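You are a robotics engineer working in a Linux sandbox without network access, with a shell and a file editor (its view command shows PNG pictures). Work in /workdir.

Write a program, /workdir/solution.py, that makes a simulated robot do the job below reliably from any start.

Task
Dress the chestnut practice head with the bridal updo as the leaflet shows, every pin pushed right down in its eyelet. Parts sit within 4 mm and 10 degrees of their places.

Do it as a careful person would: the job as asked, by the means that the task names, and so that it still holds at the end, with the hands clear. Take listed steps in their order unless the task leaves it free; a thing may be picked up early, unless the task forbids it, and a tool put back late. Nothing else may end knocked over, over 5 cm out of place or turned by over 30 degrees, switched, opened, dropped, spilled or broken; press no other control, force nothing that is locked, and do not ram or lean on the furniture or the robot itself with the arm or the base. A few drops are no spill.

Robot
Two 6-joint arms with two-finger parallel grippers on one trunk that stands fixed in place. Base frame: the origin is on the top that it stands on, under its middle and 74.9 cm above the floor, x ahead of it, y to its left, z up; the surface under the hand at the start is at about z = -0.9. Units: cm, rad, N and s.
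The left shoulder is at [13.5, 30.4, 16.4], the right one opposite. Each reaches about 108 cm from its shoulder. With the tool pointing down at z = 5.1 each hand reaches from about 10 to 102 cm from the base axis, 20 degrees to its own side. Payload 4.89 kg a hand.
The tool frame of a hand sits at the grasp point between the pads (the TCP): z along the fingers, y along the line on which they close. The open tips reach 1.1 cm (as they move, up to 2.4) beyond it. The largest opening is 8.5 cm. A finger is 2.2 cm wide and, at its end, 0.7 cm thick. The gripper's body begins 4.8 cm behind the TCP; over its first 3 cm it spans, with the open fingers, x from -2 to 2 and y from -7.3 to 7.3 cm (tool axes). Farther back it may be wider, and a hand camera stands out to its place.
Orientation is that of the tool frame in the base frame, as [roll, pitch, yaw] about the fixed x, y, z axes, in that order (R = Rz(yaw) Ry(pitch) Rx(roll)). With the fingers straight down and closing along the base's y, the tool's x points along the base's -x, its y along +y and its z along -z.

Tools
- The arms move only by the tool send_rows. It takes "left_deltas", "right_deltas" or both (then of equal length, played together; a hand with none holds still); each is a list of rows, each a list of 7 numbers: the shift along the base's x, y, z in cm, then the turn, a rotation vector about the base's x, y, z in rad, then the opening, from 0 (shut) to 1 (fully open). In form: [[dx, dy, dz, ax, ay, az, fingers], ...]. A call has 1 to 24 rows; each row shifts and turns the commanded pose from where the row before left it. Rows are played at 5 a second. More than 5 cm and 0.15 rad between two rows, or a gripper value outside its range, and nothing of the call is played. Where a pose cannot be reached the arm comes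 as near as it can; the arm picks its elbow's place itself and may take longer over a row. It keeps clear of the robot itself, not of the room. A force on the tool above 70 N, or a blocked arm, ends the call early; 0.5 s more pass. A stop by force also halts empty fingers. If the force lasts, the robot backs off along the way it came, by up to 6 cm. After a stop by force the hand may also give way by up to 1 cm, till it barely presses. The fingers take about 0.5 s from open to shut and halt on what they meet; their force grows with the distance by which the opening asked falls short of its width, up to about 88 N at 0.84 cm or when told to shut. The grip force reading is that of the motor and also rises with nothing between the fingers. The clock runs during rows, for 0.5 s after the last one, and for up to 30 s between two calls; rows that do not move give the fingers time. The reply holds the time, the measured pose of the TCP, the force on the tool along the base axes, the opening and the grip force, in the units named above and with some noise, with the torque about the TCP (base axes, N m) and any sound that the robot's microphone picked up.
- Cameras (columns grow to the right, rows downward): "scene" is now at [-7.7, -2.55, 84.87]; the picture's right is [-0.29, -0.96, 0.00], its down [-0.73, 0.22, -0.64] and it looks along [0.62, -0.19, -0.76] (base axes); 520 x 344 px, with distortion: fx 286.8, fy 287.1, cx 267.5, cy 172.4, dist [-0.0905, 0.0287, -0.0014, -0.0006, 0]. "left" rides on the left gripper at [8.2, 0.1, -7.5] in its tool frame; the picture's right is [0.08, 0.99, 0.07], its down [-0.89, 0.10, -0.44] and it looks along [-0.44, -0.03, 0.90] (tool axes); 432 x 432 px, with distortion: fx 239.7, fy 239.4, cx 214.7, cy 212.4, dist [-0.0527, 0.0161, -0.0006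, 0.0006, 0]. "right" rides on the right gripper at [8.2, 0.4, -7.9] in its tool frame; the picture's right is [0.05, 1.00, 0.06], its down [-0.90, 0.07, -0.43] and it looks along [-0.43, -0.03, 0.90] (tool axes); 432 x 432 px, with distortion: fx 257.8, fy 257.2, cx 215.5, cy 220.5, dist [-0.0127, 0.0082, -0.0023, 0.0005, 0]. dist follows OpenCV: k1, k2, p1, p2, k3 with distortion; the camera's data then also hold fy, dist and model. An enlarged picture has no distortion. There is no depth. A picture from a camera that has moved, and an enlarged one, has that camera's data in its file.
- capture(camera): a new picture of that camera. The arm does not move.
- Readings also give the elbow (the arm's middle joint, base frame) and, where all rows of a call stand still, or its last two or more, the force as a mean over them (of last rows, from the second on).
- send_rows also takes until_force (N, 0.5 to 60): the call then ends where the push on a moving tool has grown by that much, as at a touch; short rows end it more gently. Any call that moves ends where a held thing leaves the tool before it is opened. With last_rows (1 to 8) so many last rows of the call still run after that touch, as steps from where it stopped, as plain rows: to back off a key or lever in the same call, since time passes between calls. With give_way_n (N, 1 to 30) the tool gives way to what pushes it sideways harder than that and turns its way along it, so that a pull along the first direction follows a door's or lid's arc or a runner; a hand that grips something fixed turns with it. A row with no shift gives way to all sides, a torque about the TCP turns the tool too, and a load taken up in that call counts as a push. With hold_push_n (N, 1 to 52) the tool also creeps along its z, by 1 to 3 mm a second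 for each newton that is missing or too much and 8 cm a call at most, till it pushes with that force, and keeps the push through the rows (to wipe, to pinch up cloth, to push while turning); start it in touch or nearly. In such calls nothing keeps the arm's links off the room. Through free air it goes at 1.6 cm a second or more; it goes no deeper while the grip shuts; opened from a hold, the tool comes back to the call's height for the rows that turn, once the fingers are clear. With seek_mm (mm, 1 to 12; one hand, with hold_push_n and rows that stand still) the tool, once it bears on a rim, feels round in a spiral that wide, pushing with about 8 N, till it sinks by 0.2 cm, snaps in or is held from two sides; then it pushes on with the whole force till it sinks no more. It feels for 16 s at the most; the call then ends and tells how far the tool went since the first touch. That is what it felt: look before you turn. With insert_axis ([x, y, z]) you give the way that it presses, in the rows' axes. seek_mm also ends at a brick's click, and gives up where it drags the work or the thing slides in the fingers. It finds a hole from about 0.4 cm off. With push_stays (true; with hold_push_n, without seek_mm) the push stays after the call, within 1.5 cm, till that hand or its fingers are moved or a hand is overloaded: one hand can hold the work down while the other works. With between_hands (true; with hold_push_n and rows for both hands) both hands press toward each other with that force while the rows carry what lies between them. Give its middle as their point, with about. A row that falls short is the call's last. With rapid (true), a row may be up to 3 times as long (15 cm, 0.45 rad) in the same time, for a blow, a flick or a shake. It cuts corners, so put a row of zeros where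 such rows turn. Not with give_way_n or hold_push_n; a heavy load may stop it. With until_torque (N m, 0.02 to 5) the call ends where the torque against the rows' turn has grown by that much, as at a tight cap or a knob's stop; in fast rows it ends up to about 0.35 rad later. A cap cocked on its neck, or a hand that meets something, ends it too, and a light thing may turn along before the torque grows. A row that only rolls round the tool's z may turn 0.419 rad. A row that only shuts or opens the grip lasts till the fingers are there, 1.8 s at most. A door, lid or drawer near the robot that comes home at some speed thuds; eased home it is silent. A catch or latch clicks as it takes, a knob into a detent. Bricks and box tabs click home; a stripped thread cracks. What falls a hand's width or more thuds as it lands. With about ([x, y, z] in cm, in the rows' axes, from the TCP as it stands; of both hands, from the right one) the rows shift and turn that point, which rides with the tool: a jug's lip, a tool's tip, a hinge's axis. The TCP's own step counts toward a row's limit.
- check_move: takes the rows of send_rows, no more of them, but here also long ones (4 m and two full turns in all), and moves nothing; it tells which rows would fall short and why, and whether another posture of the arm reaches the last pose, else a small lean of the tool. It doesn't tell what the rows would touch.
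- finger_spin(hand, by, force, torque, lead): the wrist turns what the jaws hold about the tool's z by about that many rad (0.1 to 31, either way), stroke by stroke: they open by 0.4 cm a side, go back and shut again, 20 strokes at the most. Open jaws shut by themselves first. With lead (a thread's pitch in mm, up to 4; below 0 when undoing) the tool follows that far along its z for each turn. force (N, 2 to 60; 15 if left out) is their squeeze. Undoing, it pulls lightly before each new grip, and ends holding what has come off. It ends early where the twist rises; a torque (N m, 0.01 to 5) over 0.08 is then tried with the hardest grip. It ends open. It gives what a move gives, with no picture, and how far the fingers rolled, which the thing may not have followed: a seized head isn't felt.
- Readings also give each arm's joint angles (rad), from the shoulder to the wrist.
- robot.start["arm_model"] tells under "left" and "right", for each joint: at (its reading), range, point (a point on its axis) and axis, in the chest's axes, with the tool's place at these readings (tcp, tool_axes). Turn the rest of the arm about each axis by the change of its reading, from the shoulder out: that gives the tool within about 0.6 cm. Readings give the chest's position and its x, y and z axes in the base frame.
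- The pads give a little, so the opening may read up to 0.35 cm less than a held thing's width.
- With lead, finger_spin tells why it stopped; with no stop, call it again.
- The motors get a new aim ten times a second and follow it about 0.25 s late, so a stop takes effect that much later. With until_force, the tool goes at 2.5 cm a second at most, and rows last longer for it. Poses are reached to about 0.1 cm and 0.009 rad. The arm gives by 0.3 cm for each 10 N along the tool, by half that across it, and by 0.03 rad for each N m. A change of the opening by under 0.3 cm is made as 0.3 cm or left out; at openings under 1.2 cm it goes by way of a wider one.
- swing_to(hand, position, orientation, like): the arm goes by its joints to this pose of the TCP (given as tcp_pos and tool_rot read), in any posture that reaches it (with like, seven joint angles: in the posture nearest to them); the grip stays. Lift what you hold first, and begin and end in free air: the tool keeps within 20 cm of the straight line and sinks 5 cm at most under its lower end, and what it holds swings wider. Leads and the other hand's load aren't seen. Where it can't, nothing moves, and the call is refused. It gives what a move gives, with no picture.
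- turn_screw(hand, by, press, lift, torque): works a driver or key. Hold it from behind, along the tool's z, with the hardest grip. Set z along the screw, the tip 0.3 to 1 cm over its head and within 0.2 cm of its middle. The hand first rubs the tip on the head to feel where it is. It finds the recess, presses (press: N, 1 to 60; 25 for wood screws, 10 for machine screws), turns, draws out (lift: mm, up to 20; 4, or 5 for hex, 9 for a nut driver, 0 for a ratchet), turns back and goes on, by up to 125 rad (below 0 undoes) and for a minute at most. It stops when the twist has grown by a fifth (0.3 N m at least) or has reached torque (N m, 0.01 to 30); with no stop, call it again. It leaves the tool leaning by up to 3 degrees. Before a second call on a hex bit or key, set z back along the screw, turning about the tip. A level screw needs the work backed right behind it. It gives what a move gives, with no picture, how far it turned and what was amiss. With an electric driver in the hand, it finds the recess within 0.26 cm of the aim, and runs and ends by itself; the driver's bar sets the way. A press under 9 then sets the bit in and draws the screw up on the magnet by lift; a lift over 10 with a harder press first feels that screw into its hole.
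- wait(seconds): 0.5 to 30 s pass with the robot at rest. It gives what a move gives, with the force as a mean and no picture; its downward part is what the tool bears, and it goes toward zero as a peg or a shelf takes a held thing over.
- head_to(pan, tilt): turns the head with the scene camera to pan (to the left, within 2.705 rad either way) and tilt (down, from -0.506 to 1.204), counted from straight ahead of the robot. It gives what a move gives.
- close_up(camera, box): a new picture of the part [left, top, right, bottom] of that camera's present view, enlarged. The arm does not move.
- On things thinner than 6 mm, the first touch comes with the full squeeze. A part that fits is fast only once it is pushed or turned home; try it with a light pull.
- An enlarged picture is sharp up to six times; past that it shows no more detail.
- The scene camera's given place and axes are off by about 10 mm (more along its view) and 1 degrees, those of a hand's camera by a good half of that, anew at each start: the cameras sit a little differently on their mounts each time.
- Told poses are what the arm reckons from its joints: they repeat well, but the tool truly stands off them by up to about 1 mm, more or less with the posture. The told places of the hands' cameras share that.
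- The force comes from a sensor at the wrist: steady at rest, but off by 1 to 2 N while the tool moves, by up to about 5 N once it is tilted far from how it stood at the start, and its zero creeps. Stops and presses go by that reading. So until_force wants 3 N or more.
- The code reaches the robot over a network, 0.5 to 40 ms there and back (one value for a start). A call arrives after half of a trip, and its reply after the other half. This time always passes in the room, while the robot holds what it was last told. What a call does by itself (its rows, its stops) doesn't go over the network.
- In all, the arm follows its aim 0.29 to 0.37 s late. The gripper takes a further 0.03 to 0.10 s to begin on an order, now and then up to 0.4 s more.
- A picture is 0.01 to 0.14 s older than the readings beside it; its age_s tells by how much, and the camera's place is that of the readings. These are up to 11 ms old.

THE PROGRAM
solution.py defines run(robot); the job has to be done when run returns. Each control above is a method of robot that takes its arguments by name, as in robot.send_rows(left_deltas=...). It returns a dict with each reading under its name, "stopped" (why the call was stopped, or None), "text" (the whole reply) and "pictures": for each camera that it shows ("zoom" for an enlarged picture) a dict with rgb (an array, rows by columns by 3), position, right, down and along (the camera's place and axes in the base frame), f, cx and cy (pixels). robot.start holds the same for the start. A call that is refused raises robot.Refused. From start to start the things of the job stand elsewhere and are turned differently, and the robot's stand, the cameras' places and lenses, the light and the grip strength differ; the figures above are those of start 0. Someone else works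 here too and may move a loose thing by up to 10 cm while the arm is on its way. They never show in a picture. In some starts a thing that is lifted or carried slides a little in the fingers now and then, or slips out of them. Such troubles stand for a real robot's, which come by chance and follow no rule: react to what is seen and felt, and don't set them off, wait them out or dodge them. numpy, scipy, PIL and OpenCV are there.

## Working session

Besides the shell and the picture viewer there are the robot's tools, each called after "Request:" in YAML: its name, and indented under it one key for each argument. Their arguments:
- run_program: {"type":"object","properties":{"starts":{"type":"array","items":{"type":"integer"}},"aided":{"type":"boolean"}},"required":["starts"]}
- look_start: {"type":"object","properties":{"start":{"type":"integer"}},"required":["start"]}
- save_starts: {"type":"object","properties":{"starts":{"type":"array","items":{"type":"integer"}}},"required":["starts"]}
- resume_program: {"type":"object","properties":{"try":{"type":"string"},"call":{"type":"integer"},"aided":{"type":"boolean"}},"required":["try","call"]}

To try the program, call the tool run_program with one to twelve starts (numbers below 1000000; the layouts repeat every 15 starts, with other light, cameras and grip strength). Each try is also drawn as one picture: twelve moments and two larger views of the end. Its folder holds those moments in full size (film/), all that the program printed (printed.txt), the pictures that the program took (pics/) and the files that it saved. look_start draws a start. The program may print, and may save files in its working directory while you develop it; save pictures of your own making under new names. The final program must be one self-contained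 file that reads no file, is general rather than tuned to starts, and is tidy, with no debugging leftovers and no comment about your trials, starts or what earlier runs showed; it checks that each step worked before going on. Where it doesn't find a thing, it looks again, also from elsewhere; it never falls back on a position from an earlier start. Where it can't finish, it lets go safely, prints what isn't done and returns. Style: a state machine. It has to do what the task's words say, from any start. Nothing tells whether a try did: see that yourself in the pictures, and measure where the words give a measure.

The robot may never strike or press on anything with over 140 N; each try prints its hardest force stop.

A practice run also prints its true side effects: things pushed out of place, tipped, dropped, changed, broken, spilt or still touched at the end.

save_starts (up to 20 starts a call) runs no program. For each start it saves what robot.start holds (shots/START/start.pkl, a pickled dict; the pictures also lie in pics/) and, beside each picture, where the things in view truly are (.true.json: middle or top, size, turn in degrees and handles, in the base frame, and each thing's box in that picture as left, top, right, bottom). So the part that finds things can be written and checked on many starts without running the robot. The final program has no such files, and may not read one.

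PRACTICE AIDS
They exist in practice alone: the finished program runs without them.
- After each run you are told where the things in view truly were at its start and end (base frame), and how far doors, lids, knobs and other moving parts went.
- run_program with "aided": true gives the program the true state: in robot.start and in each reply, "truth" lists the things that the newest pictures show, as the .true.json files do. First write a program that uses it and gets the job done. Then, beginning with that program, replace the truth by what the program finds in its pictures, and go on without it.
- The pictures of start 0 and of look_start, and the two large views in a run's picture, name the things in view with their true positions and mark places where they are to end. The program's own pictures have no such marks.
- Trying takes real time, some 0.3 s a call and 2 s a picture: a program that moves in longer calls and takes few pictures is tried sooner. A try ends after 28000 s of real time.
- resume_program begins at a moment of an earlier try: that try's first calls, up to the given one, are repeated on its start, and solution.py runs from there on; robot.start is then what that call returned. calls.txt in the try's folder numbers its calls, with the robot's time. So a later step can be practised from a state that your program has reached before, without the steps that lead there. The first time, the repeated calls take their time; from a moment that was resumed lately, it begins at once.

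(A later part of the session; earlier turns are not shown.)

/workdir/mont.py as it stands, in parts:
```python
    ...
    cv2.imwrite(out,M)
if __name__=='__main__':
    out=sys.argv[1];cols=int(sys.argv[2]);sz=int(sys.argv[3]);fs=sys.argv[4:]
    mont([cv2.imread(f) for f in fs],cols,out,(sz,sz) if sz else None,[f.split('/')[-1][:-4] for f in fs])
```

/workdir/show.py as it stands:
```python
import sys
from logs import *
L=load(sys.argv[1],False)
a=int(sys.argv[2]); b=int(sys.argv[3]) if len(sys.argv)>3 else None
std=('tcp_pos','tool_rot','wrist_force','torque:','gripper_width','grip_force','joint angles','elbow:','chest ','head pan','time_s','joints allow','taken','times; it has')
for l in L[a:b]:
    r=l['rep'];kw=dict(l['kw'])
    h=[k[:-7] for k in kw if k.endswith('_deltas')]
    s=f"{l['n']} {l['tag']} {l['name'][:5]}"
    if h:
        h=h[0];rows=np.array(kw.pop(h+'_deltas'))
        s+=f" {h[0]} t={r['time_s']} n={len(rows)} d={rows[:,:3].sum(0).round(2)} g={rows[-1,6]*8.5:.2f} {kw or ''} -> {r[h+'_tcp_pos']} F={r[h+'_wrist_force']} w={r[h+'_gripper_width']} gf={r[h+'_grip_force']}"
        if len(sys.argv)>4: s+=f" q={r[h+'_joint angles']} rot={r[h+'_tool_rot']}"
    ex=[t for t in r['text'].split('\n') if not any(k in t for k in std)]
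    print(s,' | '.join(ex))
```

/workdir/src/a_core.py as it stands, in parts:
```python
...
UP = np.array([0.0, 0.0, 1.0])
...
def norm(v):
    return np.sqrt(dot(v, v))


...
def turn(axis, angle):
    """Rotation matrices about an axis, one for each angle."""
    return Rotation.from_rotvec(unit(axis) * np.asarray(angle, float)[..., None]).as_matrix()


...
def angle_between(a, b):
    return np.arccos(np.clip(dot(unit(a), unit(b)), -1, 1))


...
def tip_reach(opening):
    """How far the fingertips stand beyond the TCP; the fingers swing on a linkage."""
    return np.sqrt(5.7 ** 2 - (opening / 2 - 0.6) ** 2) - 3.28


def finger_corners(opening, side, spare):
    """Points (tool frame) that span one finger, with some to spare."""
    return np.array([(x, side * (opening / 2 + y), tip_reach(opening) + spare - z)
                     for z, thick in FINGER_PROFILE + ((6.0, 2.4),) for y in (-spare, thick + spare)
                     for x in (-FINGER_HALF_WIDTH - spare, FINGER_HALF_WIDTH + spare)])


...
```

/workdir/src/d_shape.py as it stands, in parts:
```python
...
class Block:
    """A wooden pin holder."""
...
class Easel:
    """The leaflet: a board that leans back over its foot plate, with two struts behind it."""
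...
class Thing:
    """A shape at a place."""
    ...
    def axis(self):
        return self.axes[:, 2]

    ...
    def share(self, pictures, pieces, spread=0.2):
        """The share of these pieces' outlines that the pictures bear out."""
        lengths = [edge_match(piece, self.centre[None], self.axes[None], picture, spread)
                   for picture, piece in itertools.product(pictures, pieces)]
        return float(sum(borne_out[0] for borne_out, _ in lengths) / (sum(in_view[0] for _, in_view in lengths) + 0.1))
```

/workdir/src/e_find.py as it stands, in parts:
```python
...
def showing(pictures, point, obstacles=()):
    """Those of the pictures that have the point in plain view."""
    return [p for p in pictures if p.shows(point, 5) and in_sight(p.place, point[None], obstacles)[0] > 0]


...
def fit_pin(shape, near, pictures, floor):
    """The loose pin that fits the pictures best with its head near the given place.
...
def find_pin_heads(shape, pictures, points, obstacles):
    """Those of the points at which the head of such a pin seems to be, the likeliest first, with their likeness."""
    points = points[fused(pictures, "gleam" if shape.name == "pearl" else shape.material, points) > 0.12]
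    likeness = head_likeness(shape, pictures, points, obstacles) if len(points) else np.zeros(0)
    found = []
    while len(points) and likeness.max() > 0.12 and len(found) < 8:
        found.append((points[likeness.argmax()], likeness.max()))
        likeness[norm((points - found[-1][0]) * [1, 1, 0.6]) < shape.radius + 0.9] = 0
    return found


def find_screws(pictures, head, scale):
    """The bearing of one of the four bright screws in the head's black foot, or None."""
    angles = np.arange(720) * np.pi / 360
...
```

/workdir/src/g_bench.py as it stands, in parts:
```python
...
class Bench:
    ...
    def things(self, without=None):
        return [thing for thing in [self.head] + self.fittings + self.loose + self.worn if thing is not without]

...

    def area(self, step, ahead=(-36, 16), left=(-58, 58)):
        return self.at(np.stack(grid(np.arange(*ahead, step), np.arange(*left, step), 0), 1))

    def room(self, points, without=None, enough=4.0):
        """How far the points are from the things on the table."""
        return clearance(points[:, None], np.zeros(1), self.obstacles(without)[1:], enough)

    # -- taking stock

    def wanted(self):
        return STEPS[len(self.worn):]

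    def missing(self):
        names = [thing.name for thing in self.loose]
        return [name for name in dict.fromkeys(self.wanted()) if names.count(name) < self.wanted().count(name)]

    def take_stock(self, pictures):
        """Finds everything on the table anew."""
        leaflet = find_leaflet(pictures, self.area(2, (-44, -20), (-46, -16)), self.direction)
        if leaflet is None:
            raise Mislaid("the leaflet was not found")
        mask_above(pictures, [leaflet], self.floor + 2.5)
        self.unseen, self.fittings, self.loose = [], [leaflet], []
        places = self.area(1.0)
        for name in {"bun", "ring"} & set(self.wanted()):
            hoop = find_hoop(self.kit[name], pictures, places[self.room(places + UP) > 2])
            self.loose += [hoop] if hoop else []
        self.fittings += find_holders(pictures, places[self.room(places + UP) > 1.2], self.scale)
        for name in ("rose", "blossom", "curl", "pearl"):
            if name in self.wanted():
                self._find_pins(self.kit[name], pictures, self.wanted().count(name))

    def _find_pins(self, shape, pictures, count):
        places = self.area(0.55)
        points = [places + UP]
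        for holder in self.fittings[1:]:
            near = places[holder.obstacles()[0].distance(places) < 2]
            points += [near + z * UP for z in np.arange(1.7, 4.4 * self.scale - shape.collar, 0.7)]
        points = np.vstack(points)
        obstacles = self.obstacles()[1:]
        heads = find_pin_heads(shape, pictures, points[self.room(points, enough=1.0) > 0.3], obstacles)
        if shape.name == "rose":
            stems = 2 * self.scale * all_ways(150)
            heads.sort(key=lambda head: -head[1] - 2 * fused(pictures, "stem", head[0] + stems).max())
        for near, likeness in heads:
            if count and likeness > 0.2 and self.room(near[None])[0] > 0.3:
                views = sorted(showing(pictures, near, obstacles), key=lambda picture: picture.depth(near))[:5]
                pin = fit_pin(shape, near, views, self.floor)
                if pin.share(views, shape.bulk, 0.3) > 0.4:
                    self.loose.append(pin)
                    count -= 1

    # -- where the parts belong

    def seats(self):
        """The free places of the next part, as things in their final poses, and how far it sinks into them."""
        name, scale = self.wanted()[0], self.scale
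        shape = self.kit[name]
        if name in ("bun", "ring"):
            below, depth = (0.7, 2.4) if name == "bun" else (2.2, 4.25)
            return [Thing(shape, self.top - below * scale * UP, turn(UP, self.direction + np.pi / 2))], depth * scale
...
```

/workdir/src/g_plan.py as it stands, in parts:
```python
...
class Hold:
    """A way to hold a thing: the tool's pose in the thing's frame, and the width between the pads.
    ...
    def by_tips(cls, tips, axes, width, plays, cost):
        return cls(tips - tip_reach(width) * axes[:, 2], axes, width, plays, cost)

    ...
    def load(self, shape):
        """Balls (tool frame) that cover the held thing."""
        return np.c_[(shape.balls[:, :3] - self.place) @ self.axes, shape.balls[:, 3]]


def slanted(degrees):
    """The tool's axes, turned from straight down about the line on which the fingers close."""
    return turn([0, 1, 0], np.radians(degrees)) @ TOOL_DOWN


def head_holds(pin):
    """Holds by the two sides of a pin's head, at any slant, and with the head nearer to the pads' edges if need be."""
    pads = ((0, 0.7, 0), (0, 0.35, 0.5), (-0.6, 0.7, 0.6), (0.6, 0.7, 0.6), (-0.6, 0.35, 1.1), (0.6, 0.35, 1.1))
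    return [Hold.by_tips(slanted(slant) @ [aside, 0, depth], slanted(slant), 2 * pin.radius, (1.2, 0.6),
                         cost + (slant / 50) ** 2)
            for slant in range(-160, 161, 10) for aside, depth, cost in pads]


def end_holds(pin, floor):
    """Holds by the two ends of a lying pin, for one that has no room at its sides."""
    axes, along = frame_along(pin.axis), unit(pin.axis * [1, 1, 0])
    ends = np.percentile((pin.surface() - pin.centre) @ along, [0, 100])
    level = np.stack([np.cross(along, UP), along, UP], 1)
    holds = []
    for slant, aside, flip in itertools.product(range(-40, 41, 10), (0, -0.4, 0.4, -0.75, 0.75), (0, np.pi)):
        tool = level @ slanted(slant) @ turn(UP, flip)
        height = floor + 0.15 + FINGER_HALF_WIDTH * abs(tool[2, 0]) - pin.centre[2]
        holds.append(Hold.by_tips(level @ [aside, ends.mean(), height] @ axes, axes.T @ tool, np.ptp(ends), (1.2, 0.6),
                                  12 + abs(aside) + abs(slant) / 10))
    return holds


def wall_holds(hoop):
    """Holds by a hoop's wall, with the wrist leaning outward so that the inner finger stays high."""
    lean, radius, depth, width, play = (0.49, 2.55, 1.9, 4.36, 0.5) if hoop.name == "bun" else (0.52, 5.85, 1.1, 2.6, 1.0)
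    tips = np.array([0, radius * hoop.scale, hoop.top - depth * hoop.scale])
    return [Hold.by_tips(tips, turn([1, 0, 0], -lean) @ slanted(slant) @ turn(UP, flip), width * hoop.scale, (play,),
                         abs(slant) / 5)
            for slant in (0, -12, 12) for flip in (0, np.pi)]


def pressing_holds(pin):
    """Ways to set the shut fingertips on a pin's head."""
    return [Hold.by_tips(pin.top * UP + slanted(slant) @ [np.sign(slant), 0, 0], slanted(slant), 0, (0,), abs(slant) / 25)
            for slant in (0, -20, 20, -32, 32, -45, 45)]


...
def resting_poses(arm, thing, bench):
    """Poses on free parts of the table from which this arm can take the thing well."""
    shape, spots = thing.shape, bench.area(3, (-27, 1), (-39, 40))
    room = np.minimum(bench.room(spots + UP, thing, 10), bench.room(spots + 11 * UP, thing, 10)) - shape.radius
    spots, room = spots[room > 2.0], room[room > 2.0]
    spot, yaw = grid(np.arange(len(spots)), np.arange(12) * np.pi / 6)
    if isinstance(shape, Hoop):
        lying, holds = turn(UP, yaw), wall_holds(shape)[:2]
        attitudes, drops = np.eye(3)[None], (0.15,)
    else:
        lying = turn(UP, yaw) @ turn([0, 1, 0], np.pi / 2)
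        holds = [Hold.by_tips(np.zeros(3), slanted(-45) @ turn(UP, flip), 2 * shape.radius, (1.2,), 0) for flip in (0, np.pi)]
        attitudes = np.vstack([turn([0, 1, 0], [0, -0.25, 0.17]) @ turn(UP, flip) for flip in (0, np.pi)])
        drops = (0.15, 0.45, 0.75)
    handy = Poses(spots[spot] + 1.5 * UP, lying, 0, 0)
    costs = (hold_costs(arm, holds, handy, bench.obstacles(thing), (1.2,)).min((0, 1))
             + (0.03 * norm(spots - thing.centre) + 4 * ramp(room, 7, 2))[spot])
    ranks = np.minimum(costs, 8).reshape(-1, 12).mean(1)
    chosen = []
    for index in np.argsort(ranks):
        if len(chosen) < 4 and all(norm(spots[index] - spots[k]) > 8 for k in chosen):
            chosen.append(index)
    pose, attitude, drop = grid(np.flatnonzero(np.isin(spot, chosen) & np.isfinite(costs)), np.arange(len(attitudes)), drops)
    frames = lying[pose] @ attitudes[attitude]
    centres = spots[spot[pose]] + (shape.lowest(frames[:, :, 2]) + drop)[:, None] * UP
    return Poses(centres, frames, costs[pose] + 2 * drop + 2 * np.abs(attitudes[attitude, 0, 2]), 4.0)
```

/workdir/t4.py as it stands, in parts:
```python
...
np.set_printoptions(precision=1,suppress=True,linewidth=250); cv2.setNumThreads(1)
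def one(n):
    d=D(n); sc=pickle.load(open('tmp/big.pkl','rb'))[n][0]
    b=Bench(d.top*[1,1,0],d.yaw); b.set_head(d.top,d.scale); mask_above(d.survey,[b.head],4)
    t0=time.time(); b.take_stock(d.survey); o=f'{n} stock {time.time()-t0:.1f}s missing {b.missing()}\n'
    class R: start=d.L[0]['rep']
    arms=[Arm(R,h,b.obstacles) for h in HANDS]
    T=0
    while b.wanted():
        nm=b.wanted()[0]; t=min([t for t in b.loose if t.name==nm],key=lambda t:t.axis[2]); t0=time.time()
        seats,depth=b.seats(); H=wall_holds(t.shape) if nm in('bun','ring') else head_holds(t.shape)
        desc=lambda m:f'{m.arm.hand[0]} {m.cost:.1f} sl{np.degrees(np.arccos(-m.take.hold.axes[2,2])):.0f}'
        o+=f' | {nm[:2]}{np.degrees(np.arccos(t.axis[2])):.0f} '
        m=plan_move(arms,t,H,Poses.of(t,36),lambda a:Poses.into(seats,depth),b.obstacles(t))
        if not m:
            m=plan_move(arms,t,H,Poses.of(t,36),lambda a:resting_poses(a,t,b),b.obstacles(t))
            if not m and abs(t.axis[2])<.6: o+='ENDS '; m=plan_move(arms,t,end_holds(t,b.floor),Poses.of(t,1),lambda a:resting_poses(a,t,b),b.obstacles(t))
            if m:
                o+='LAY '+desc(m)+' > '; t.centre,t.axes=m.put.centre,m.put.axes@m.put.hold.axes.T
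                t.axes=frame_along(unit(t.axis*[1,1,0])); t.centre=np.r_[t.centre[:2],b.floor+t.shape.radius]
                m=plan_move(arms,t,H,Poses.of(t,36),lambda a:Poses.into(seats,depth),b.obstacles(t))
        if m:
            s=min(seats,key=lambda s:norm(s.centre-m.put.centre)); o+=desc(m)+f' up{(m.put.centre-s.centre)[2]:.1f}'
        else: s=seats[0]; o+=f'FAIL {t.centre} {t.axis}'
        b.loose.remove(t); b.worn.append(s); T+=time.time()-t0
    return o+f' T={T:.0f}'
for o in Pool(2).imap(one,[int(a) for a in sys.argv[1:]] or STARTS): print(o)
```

```bash
cd /workdir && python3 - <<'E'
import pickle,collections,glob
T=collections.defaultdict(list)
for f in glob.glob('runs/022_start*/things.pkl'):
    for t in pickle.load(open(f,'rb')):
        if 'pin' in t['name'] and 'holder' not in t['name']: T[t['name']].append(t['tilt'])
        if 'start19' in f: T['size'].append((t['name'],tuple(t['size']),t['centre'][2] if 'pin' not in t['name'] else 0))
for k,v in T.items(): print(k,sorted(collections.Counter(v).items()))
E
python3 show.py runs/017_start4 0 | cut -c1-150 | head -16; python3 show.py runs/015_start4 0 | cut -c1-150 | head -10; sed -n '/^def run/,$p' runs/017_start4/solution.py | head -24
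```

```text
pin curl [(21, 1), (90, 23), (144, 1), (180, 35)]
pearl pin [(0, 46), (90, 1), (180, 1)]
blossom pin [(0, 37), (3, 1), (5, 1), (6, 1), (69, 4), (90, 3), (180, 1)]
rose pin [(0, 1), (73, 10), (74, 1)]
size [(('blossom pin', (2.0, 2.0, 3.2), 0), 4), (('hair bun', (9.0, 9.0, 3.3), 1.3), 1), (('pearl pin', (1.5, 1.5, 3.6), 0), 4), (('pin curl', (2.6, 2.6, 4.2), 0), 5), (('pin holder', (18.9, 9.1, 3.3), 0), 1), (('plait ring', (14.5, 14.5, 2.2), 0.7), 1), (('rose pin', (3.0, 3.0, 5.8), 0), 1)]
0  start 
1  wait left_mean force: [-0.93, 2.33, -1.8] | right_mean force: [0.01, 0.31, -1.0]
2  send_ r t=91.6 n=21 d=[-31.62 -67.92  13.43] g=5.24  -> [49.85, -55.77, 43.07] F=[0.2, 0.1, -0.1] w=5.24 gf=0.1 
3  send_ l t=92.9 n=1 d=[0. 0. 0.] g=3.60  -> [78.3, 23.94, 33.29] F=[-1.2, 2.5, -1.9] w=3.6 gf=0.0 left_mean force: [-1.02, 2.3, -1.81] | right_mean 
4  send_ l t=97.1 n=17 d=[-28.04   4.1  -27.22] g=3.60  -> [50.23, 28.03, 6.08] F=[-1.0, 1.4, 0.1] w=3.6 gf=0.0 
5  send_ l t=98.0 n=1 d=[ 0.03  0.01 -0.01] g=3.60  -> [50.25, 28.02, 6.09] F=[-0.9, 1.4, 0.2] w=3.6 gf=0.1 
6  send_ l t=99.1 n=2 d=[0. 0. 0.] g=3.60  -> [50.25, 28.02, 6.09] F=[-1.0, 1.5, 0.2] w=3.6 gf=0.1 left_mean force: [-0.97, 1.45, 0.2] | right_mean fo
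7  close 
8  send_ l t=102.8 n=14 d=[ 1.88 -0.7  -3.48] g=3.60 {'until_force': 4} -> [52.04, 27.34, 2.76] F=[-1.4, 2.1, 0.1] w=3.6 gf=0.1 stopped in row 14 (lef
9  send_ l t=104.0 n=1 d=[0. 0. 0.] g=1.50  -> [52.03, 27.34, 2.79] F=[-0.6, 1.9, 0.9] w=2.6 gf=21.6 left_mean force: [-1.06, 1.81, 0.62] | right_mean
10  send_ l t=105.5 n=4 d=[0. 0. 8.] g=1.50  -> [51.93, 27.34, 10.74] F=[-0.7, 1.6, -0.8] w=2.56 gf=21.7 
11  send_ l t=106.7 n=2 d=[0. 0. 0.] g=1.50  -> [51.95, 27.34, 10.75] F=[-0.7, 1.6, -0.9] w=2.56 gf=21.6 left_mean force: [-0.79, 1.68, -0.72] | right
12  close 
13  send_ l t=111.0 n=17 d=[ 23.62 -12.08  24.38] g=1.50  -> [75.65, 15.3, 35.09] F=[-0.7, 1.6, -0.4] w=2.56 gf=21.9 
14  send_ l t=111.9 n=1 d=[-0.08 -0.04  0.04] g=1.50  -> [75.52, 15.31, 35.15] F=[-1.0, 1.6, -0.4] w=2.56 gf=21.2 
15  send_ l t=113.7 n=5 d=[ 0.05 -0.05 -8.02] g=1.50  -> [75.58, 15.21, 27.16] F=[-0.6, 1.3, -0.3] w=2.56 gf=21.8 
0  start 
1  wait left_mean force: [-0.5, 2.32, -1.43] | right_mean force: [-0.3, -0.05, -1.25]
2  send_ r t=24.0 n=8 d=[ 0.   0.  -7.9] g=2.80  -> [74.21, -19.47, 3.15] F=[0.0, -0.2, -0.2] w=3.72 gf=20.5 
3  send_ r t=25.2 n=1 d=[0. 0. 0.] g=4.60  -> [74.22, -19.48, 3.15] F=[0.0, -0.2, 0.5] w=4.64 gf=0.1 left_mean force: [-0.55, 2.34, -1.48] | right_mea
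4  send_ r t=26.5 n=3 d=[0. 0. 5.] g=4.60  -> [74.2, -19.5, 8.16] F=[-0.4, 0.3, -0.8] w=4.64 gf=0.0 
5  send_ r t=27.4 n=1 d=[0. 0. 0.] g=4.70  -> [74.2, -19.5, 8.15] F=[-0.4, 0.0, -0.6] w=4.64 gf=0.0 left_mean force: [-0.51, 2.29, -1.45] | right_mean
6  send_ r t=29.2 n=5 d=[ 0.82 -2.64 -1.57] g=4.70  -> [75.0, -22.16, 6.62] F=[1.0, -0.2, -1.0] w=4.64 gf=0.1 
7  send_ r t=32.7 n=14 d=[-0.53  1.81 -3.58] g=4.70 {'until_force': 4} -> [74.44, -20.3, 2.97] F=[1.1, -1.3, -0.6] w=4.64 gf=0.1 
8  send_ r t=33.9 n=1 d=[0. 0. 0.] g=2.80  -> [74.44, -20.3, 2.97] F=[1.2, -1.4, -0.3] w=4.36 gf=22.1 left_mean force: [-0.53, 2.31, -1.43] | right_me
9  send_ r t=35.6 n=5 d=[0. 0. 8.] g=2.80  -> [74.4, -20.28, 10.93] F=[1.7, -0.7, -2.6] w=4.36 gf=21.9 
def run(robot):
    x=X(robot); a=x.L; b=x.R
    x.park(b)
    ang=np.radians(159)
    d=heading(ang); A0=turn(UP,ang-np.pi/2)@TOOL_DOWN
    ring=np.array([58.7,24.8,0.7]); axes=turn(np.cross(UP,d),np.radians(30))@A0
    if not a.linkage.solve(ring,axes)[1]: axes=axes@turn(UP,np.pi)
    w=3.6; a.set_grip(w)
    tip=ring+d*5.85; tip[2]=1.8-1.25
    P=tip-axes[:,2]*tip_reach(2.6)
    x.goto(a,P-4*axes[:,2],axes); a.close_up(ring,18)
    a.slide(P,step=0.3,until_force=4); x.say(a,' down'); print('    short',(a.place-P).round(2))
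    a.set_grip(1.5); x.say(a,'grip')
    a.slide(a.place+8*UP); a.close_up(ring+8*UP,18); x.truth('ring'); x.say(a,'lift')
    ring=np.array([t for t in x.r.truth if 'ring' in t['name']][0]['centre'])
    off=(ring-a.place)@a.axes
    a.load=np.array([[*off,7.4]])
    axes=a.axes
    P=x.top+(2.6)*UP-axes@off
    x.goto(a,P+8*UP,axes); a.slide(P)
    x.look(b,x.top+d*4,(0.2,0.35),24,16,az=ang-np.pi/2); x.truth('ring')
    a.slide(P-5*UP,step=0.15,until_force=4); x.say(a,'down'); b.close_up(x.top+d*3,16); x.truth('ring','bun')
    a.slide(a.place+0.1*UP)
    a.set_grip(a.opening+0.4); x.say(a,'open'); b.close_up(x.top+d*3,16); x.truth('ring','bun')
```

```bash
cd /workdir
python3 - <<'E'
s=open('src/g_plan.py').read()
a=s.index('def head_holds'); b=s.index('def end_holds')
s=s[:a]+'''def head_holds(pin):
    """Holds by the two sides of a pin's head, at any slant, and with the head nearer to the pads' edges if need be."""
    holds = []
    for slant, aside, (depth, shy, cost) in itertools.product(
            range(-170, 181, 10), (0, -0.6, 0.6), ((0.7, 0, 0), (0.35, 0, 0.5), (0.3, 0.55, 2.0))):
        tips = slanted(slant) @ [aside, 0, depth] + shy * pin.top * np.sign(90 - abs(slant)) * UP
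        holds.append(Hold.by_tips(tips, slanted(slant), 2 * pin.radius, (1.2, 0.6),
                                  cost + abs(aside) + min(abs(slant) / 50, 1.8) ** 2))
    return holds


'''+s[b:]
a=s.index('def wall_holds'); b=s.index('def pressing_holds')
s=s[:a]+'''def wall_holds(hoop):
    """Holds by a hoop's wall, leaning so that the outer finger all but meets the table and the inner one stays high."""
    lean, radius, width, play = (0.45, 2.55, 4.25, 0.55) if hoop.name == "bun" else (0.47, 5.85, 2.55, 0.8)
    width, holds = width * hoop.scale, []
    for slant, flip in itertools.product((0, -10, 10), (0, np.pi)):
        tool = turn([1, 0, 0], -lean) @ slanted(slant) @ turn(UP, flip)
        height = hoop.bottom + 0.13 - min((finger_corners(width + play, side, 0) @ tool[2]).min() for side in (-1, 1))
        place = (radius * hoop.scale * np.array([0, 1, 0]) - tip_reach(width) * tool[:, 2]) * [1, 1, 0] + height * UP
        holds.append(Hold(place, tool, width, (play,), abs(slant) / 3))
    return holds


'''+s[b:]
s=s.replace('''        attitudes, drops = np.eye(3)[None], (0.15,)
''','''        attitudes, extras, drops = np.eye(3)[None], np.zeros(1), (0.15,)
''').replace('''        attitudes = np.vstack([turn([0, 1, 0], [0, -0.25, 0.17]) @ turn(UP, flip) for flip in (0, np.pi)])
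        drops = (0.15, 0.45, 0.75)
''','''        as_it_is = angle_between(thing.axis, UP) - np.pi / 2
        attitudes = np.vstack([turn([0, 1, 0], [0, -0.25, 0.17, as_it_is]) @ turn(UP, flip) for flip in (0, np.pi)])
        extras, drops = np.tile([0, 0.5, 1, 7 * abs(as_it_is)], 2), (0.15, 0.45, 0.75)
''').replace('2 * np.abs(attitudes[attitude, 0, 2])','extras[attitude]')
open('src/g_plan.py','w').write(s)
s=open('src/g_bench.py').read()
s=s.replace('''            self.loose += [hoop] if hoop else []
''','''            self.loose += [self.on_table(hoop)] if hoop else []
''').replace('''    # -- taking stock
''','''    def on_table(self, hoop):
        return Thing(hoop.shape, np.r_[hoop.centre[:2], self.floor - hoop.shape.bottom], hoop.axes)

    # -- taking stock
''')
a=s.index('        for near, likeness in heads:'); b=s.index('    # -- where the parts')
s=s[:a]+'''        found = []
        for near, likeness in heads:
            if sum(merit > 1.2 for merit, _ in found) < count and all(norm(near - pin.centre) > 2 for _, pin in found):
                views = sorted(showing(pictures, near, obstacles), key=lambda picture: picture.depth(near))[:5]
                pin = fit_pin(shape, near, views, self.floor)
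                found.append((likeness + pin.share(views, shape.bulk) + 0.6 * pin.share(views, shape.pieces[:1]), pin))
        self.loose += [pin for merit, pin in sorted(found, key=lambda item: -item[0])[:count] if merit > 0.75]

'''+s[b:]
open('src/g_bench.py','w').write(s)
s=open('t4.py').read()
s=s.replace("    t0=time.time(); b.take_stock(d.survey)","    t0=time.time(); stock(b,d,n)")
s=s.replace("def one(n):","""def stock(b,d,n):
    f=f'tmp/stock{n}.pkl'
    if not os.path.exists(f):
        b.take_stock(d.survey); pickle.dump([(t.name,t.centre,t.axes,getattr(t.shape,'size',getattr(t.shape,'width',None))) for t in b.fittings+b.loose],open(f,'wb'))
    T=[Thing(Block(s) if nm=='holder' else Easel(s) if nm=='leaflet' else b.kit[nm],c,a) for nm,c,a,s in pickle.load(open(f,'rb'))]
    b.unseen=[]; b.fittings=[t for t in T if t.name in('holder','leaflet')]; b.loose=T[len(b.fittings):]
def one(n):""")
s=s.replace("np.arccos(t.axis[2])","angle_between(t.axis,UP)").replace("        o+=f' | {nm[:2]}","        o0=o; o+=f' | {nm[:2]}").replace("        b.loose.remove(t)","        if m and m.cost<5 and 'LAY' not in o[len(o0):]: o=o0\n        b.loose.remove(t)").replace("for o in Pool","if __name__=='__main__':\n  for o in Pool").replace("{b.missing()}\\n","{b.missing()}")
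open('t4.py','w').write(s)
E
OMP_NUM_THREADS=1 OPENBLAS_NUM_THREADS=1 python3 t4.py
```

```text
15 stock 10.0s missing [] | bl91 ENDS LAY l 16.1 sl91 > l 3.4 sl40 up0.6 | cu179 LAY r 9.4 sl160 > r 2.9 sl50 up0.1 | cu179 LAY r 8.0 sl150 > r 3.0 sl50 up0.1 | cu178 LAY r 7.5 sl150 > r 3.1 sl50 up0.1 | cu89 ENDS LAY r 14.7 sl89 > r 3.6 sl40 up1.0 T=9
17 stock 11.5s missing [] | cu180 LAY r 6.5 sl160 > r 2.0 sl40 up0.1 | cu179 LAY r 7.1 sl150 > r 2.0 sl40 up0.1 | cu179 LAY r 7.2 sl140 > r 2.0 sl40 up0.1 | cu178 LAY r 6.0 sl120 > r 2.9 sl50 up0.7 | cu91 r 6.9 sl70 up1.9 T=11
18 stock 10.3s missing [] | cu92 r 7.0 sl80 up0.1 | cu86 LAY r 6.1 sl90 > r 3.7 sl50 up1.1 T=6
19 stock 10.8s missing [] | cu179 LAY r 7.0 sl120 > r 2.2 sl50 up0.1 | cu178 LAY r 7.7 sl150 > r 2.2 sl50 up0.1 | cu177 FAIL [96.4  1.1  0.4] [ 0.  0. -1.] | cu177 FAIL [91.1  3.8  0.4] [-0.  0. -1.] | cu177 LAY r 7.5 sl140 > l 3.4 sl50 up1.1 T=8
21 stock 14.8s missing [] | bl2 FAIL [79.1 46.9  3.8] [ 0. -0.  1.] | cu179 LAY r 7.8 sl140 > r 2.3 sl50 up0.1 | cu178 LAY r 5.6 sl150 > r 2.3 sl50 up0.1 | cu175 FAIL [86.9  4.6  0.2] [ 0.   0.1 -1. ] | cu92 r 5.2 sl70 up0.7 T=10
22 stock 10.4s missing [] | cu179 LAY r 7.4 sl150 > r 2.9 sl50 up0.1 | cu177 LAY r 8.5 sl150 > r 3.0 sl50 up0.1 | cu177 LAY r 8.7 sl120 > r 3.4 sl40 up0.6 | cu172 LAY r 8.5 sl160 > l 4.0 sl50 up1.0 | cu171 LAY r 8.5 sl160 > r 3.9 sl50 up1.0 | ro74 r 6.6 sl70 up0.8 T=12
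23 stock 10.2s missing [] | bl68 ENDS FAIL [75.9 33.6  0.3] [-0.9 -0.1  0.4] | cu180 LAY r 7.4 sl150 > r 2.1 sl40 up0.1 | cu93 r 6.9 sl70 up1.2 T=5
24 stock 10.6s missing [] | pe87 l 5.3 sl50 up0.7 | cu177 LAY r 7.6 sl150 > r 2.2 sl50 up0.1 | cu177 LAY r 7.6 sl150 > r 2.2 sl50 up0.1 | cu177 LAY r 7.2 sl150 > r 2.4 sl40 up0.1 | cu168 FAIL [92.4 -9.1  0.5] [ 0.2  0.  -1. ] | cu165 LAY r 5.5 sl140 > r 3.6 sl50 up1.2 T=9
25 stock 9.0s missing [] | cu92 r 5.2 sl70 up0.6 | cu89 LAY r 4.4 sl80 > r 2.5 sl30 up0.6 | cu82 ENDS FAIL [85.2 11.2  0.8] [-0.1  1.   0.1] T=5
26 stock 9.6s missing [] | bl71 l 7.3 sl50 up0.7 | cu178 LAY r 7.0 sl150 > r 2.0 sl40 up0.1 | cu146 LAY r 7.2 sl140 > r 2.0 sl40 up0.1 | cu93 LAY r 6.5 sl100 > r 2.2 sl50 up0.1 | cu85 LAY r 7.7 sl130 > r 3.0 sl50 up0.7 T=8
27 stock 10.0s missing [] | bl179 LAY l 9.6 sl120 > l 2.4 sl30 up0.1 | cu178 LAY r 7.7 sl150 > l 2.4 sl50 up0.1 | cu177 LAY r 6.6 sl140 > r 2.1 sl40 up0.1 | cu177 LAY r 7.1 sl160 > l 3.0 sl50 up0.7 | cu175 LAY r 7.3 sl160 > r 3.1 sl40 up0.1 | cu174 LAY r 7.3 sl150 > r 3.2 sl50 up0.7 T=11
28 stock 11.4s missing [] | pe179 LAY l 10.2 sl160 > l 4.9 sl40 up0.3 | cu180 LAY r 9.1 sl140 > r 2.3 sl30 up0.6 | cu178 LAY l 8.3 sl160 > l 2.7 sl40 up0.6 | cu146 LAY r 6.7 sl150 > r 3.2 sl40 up1.0 | cu90 r 13.4 sl80 up1.5 | ro74 l 6.9 sl70 up0.8 T=9
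```

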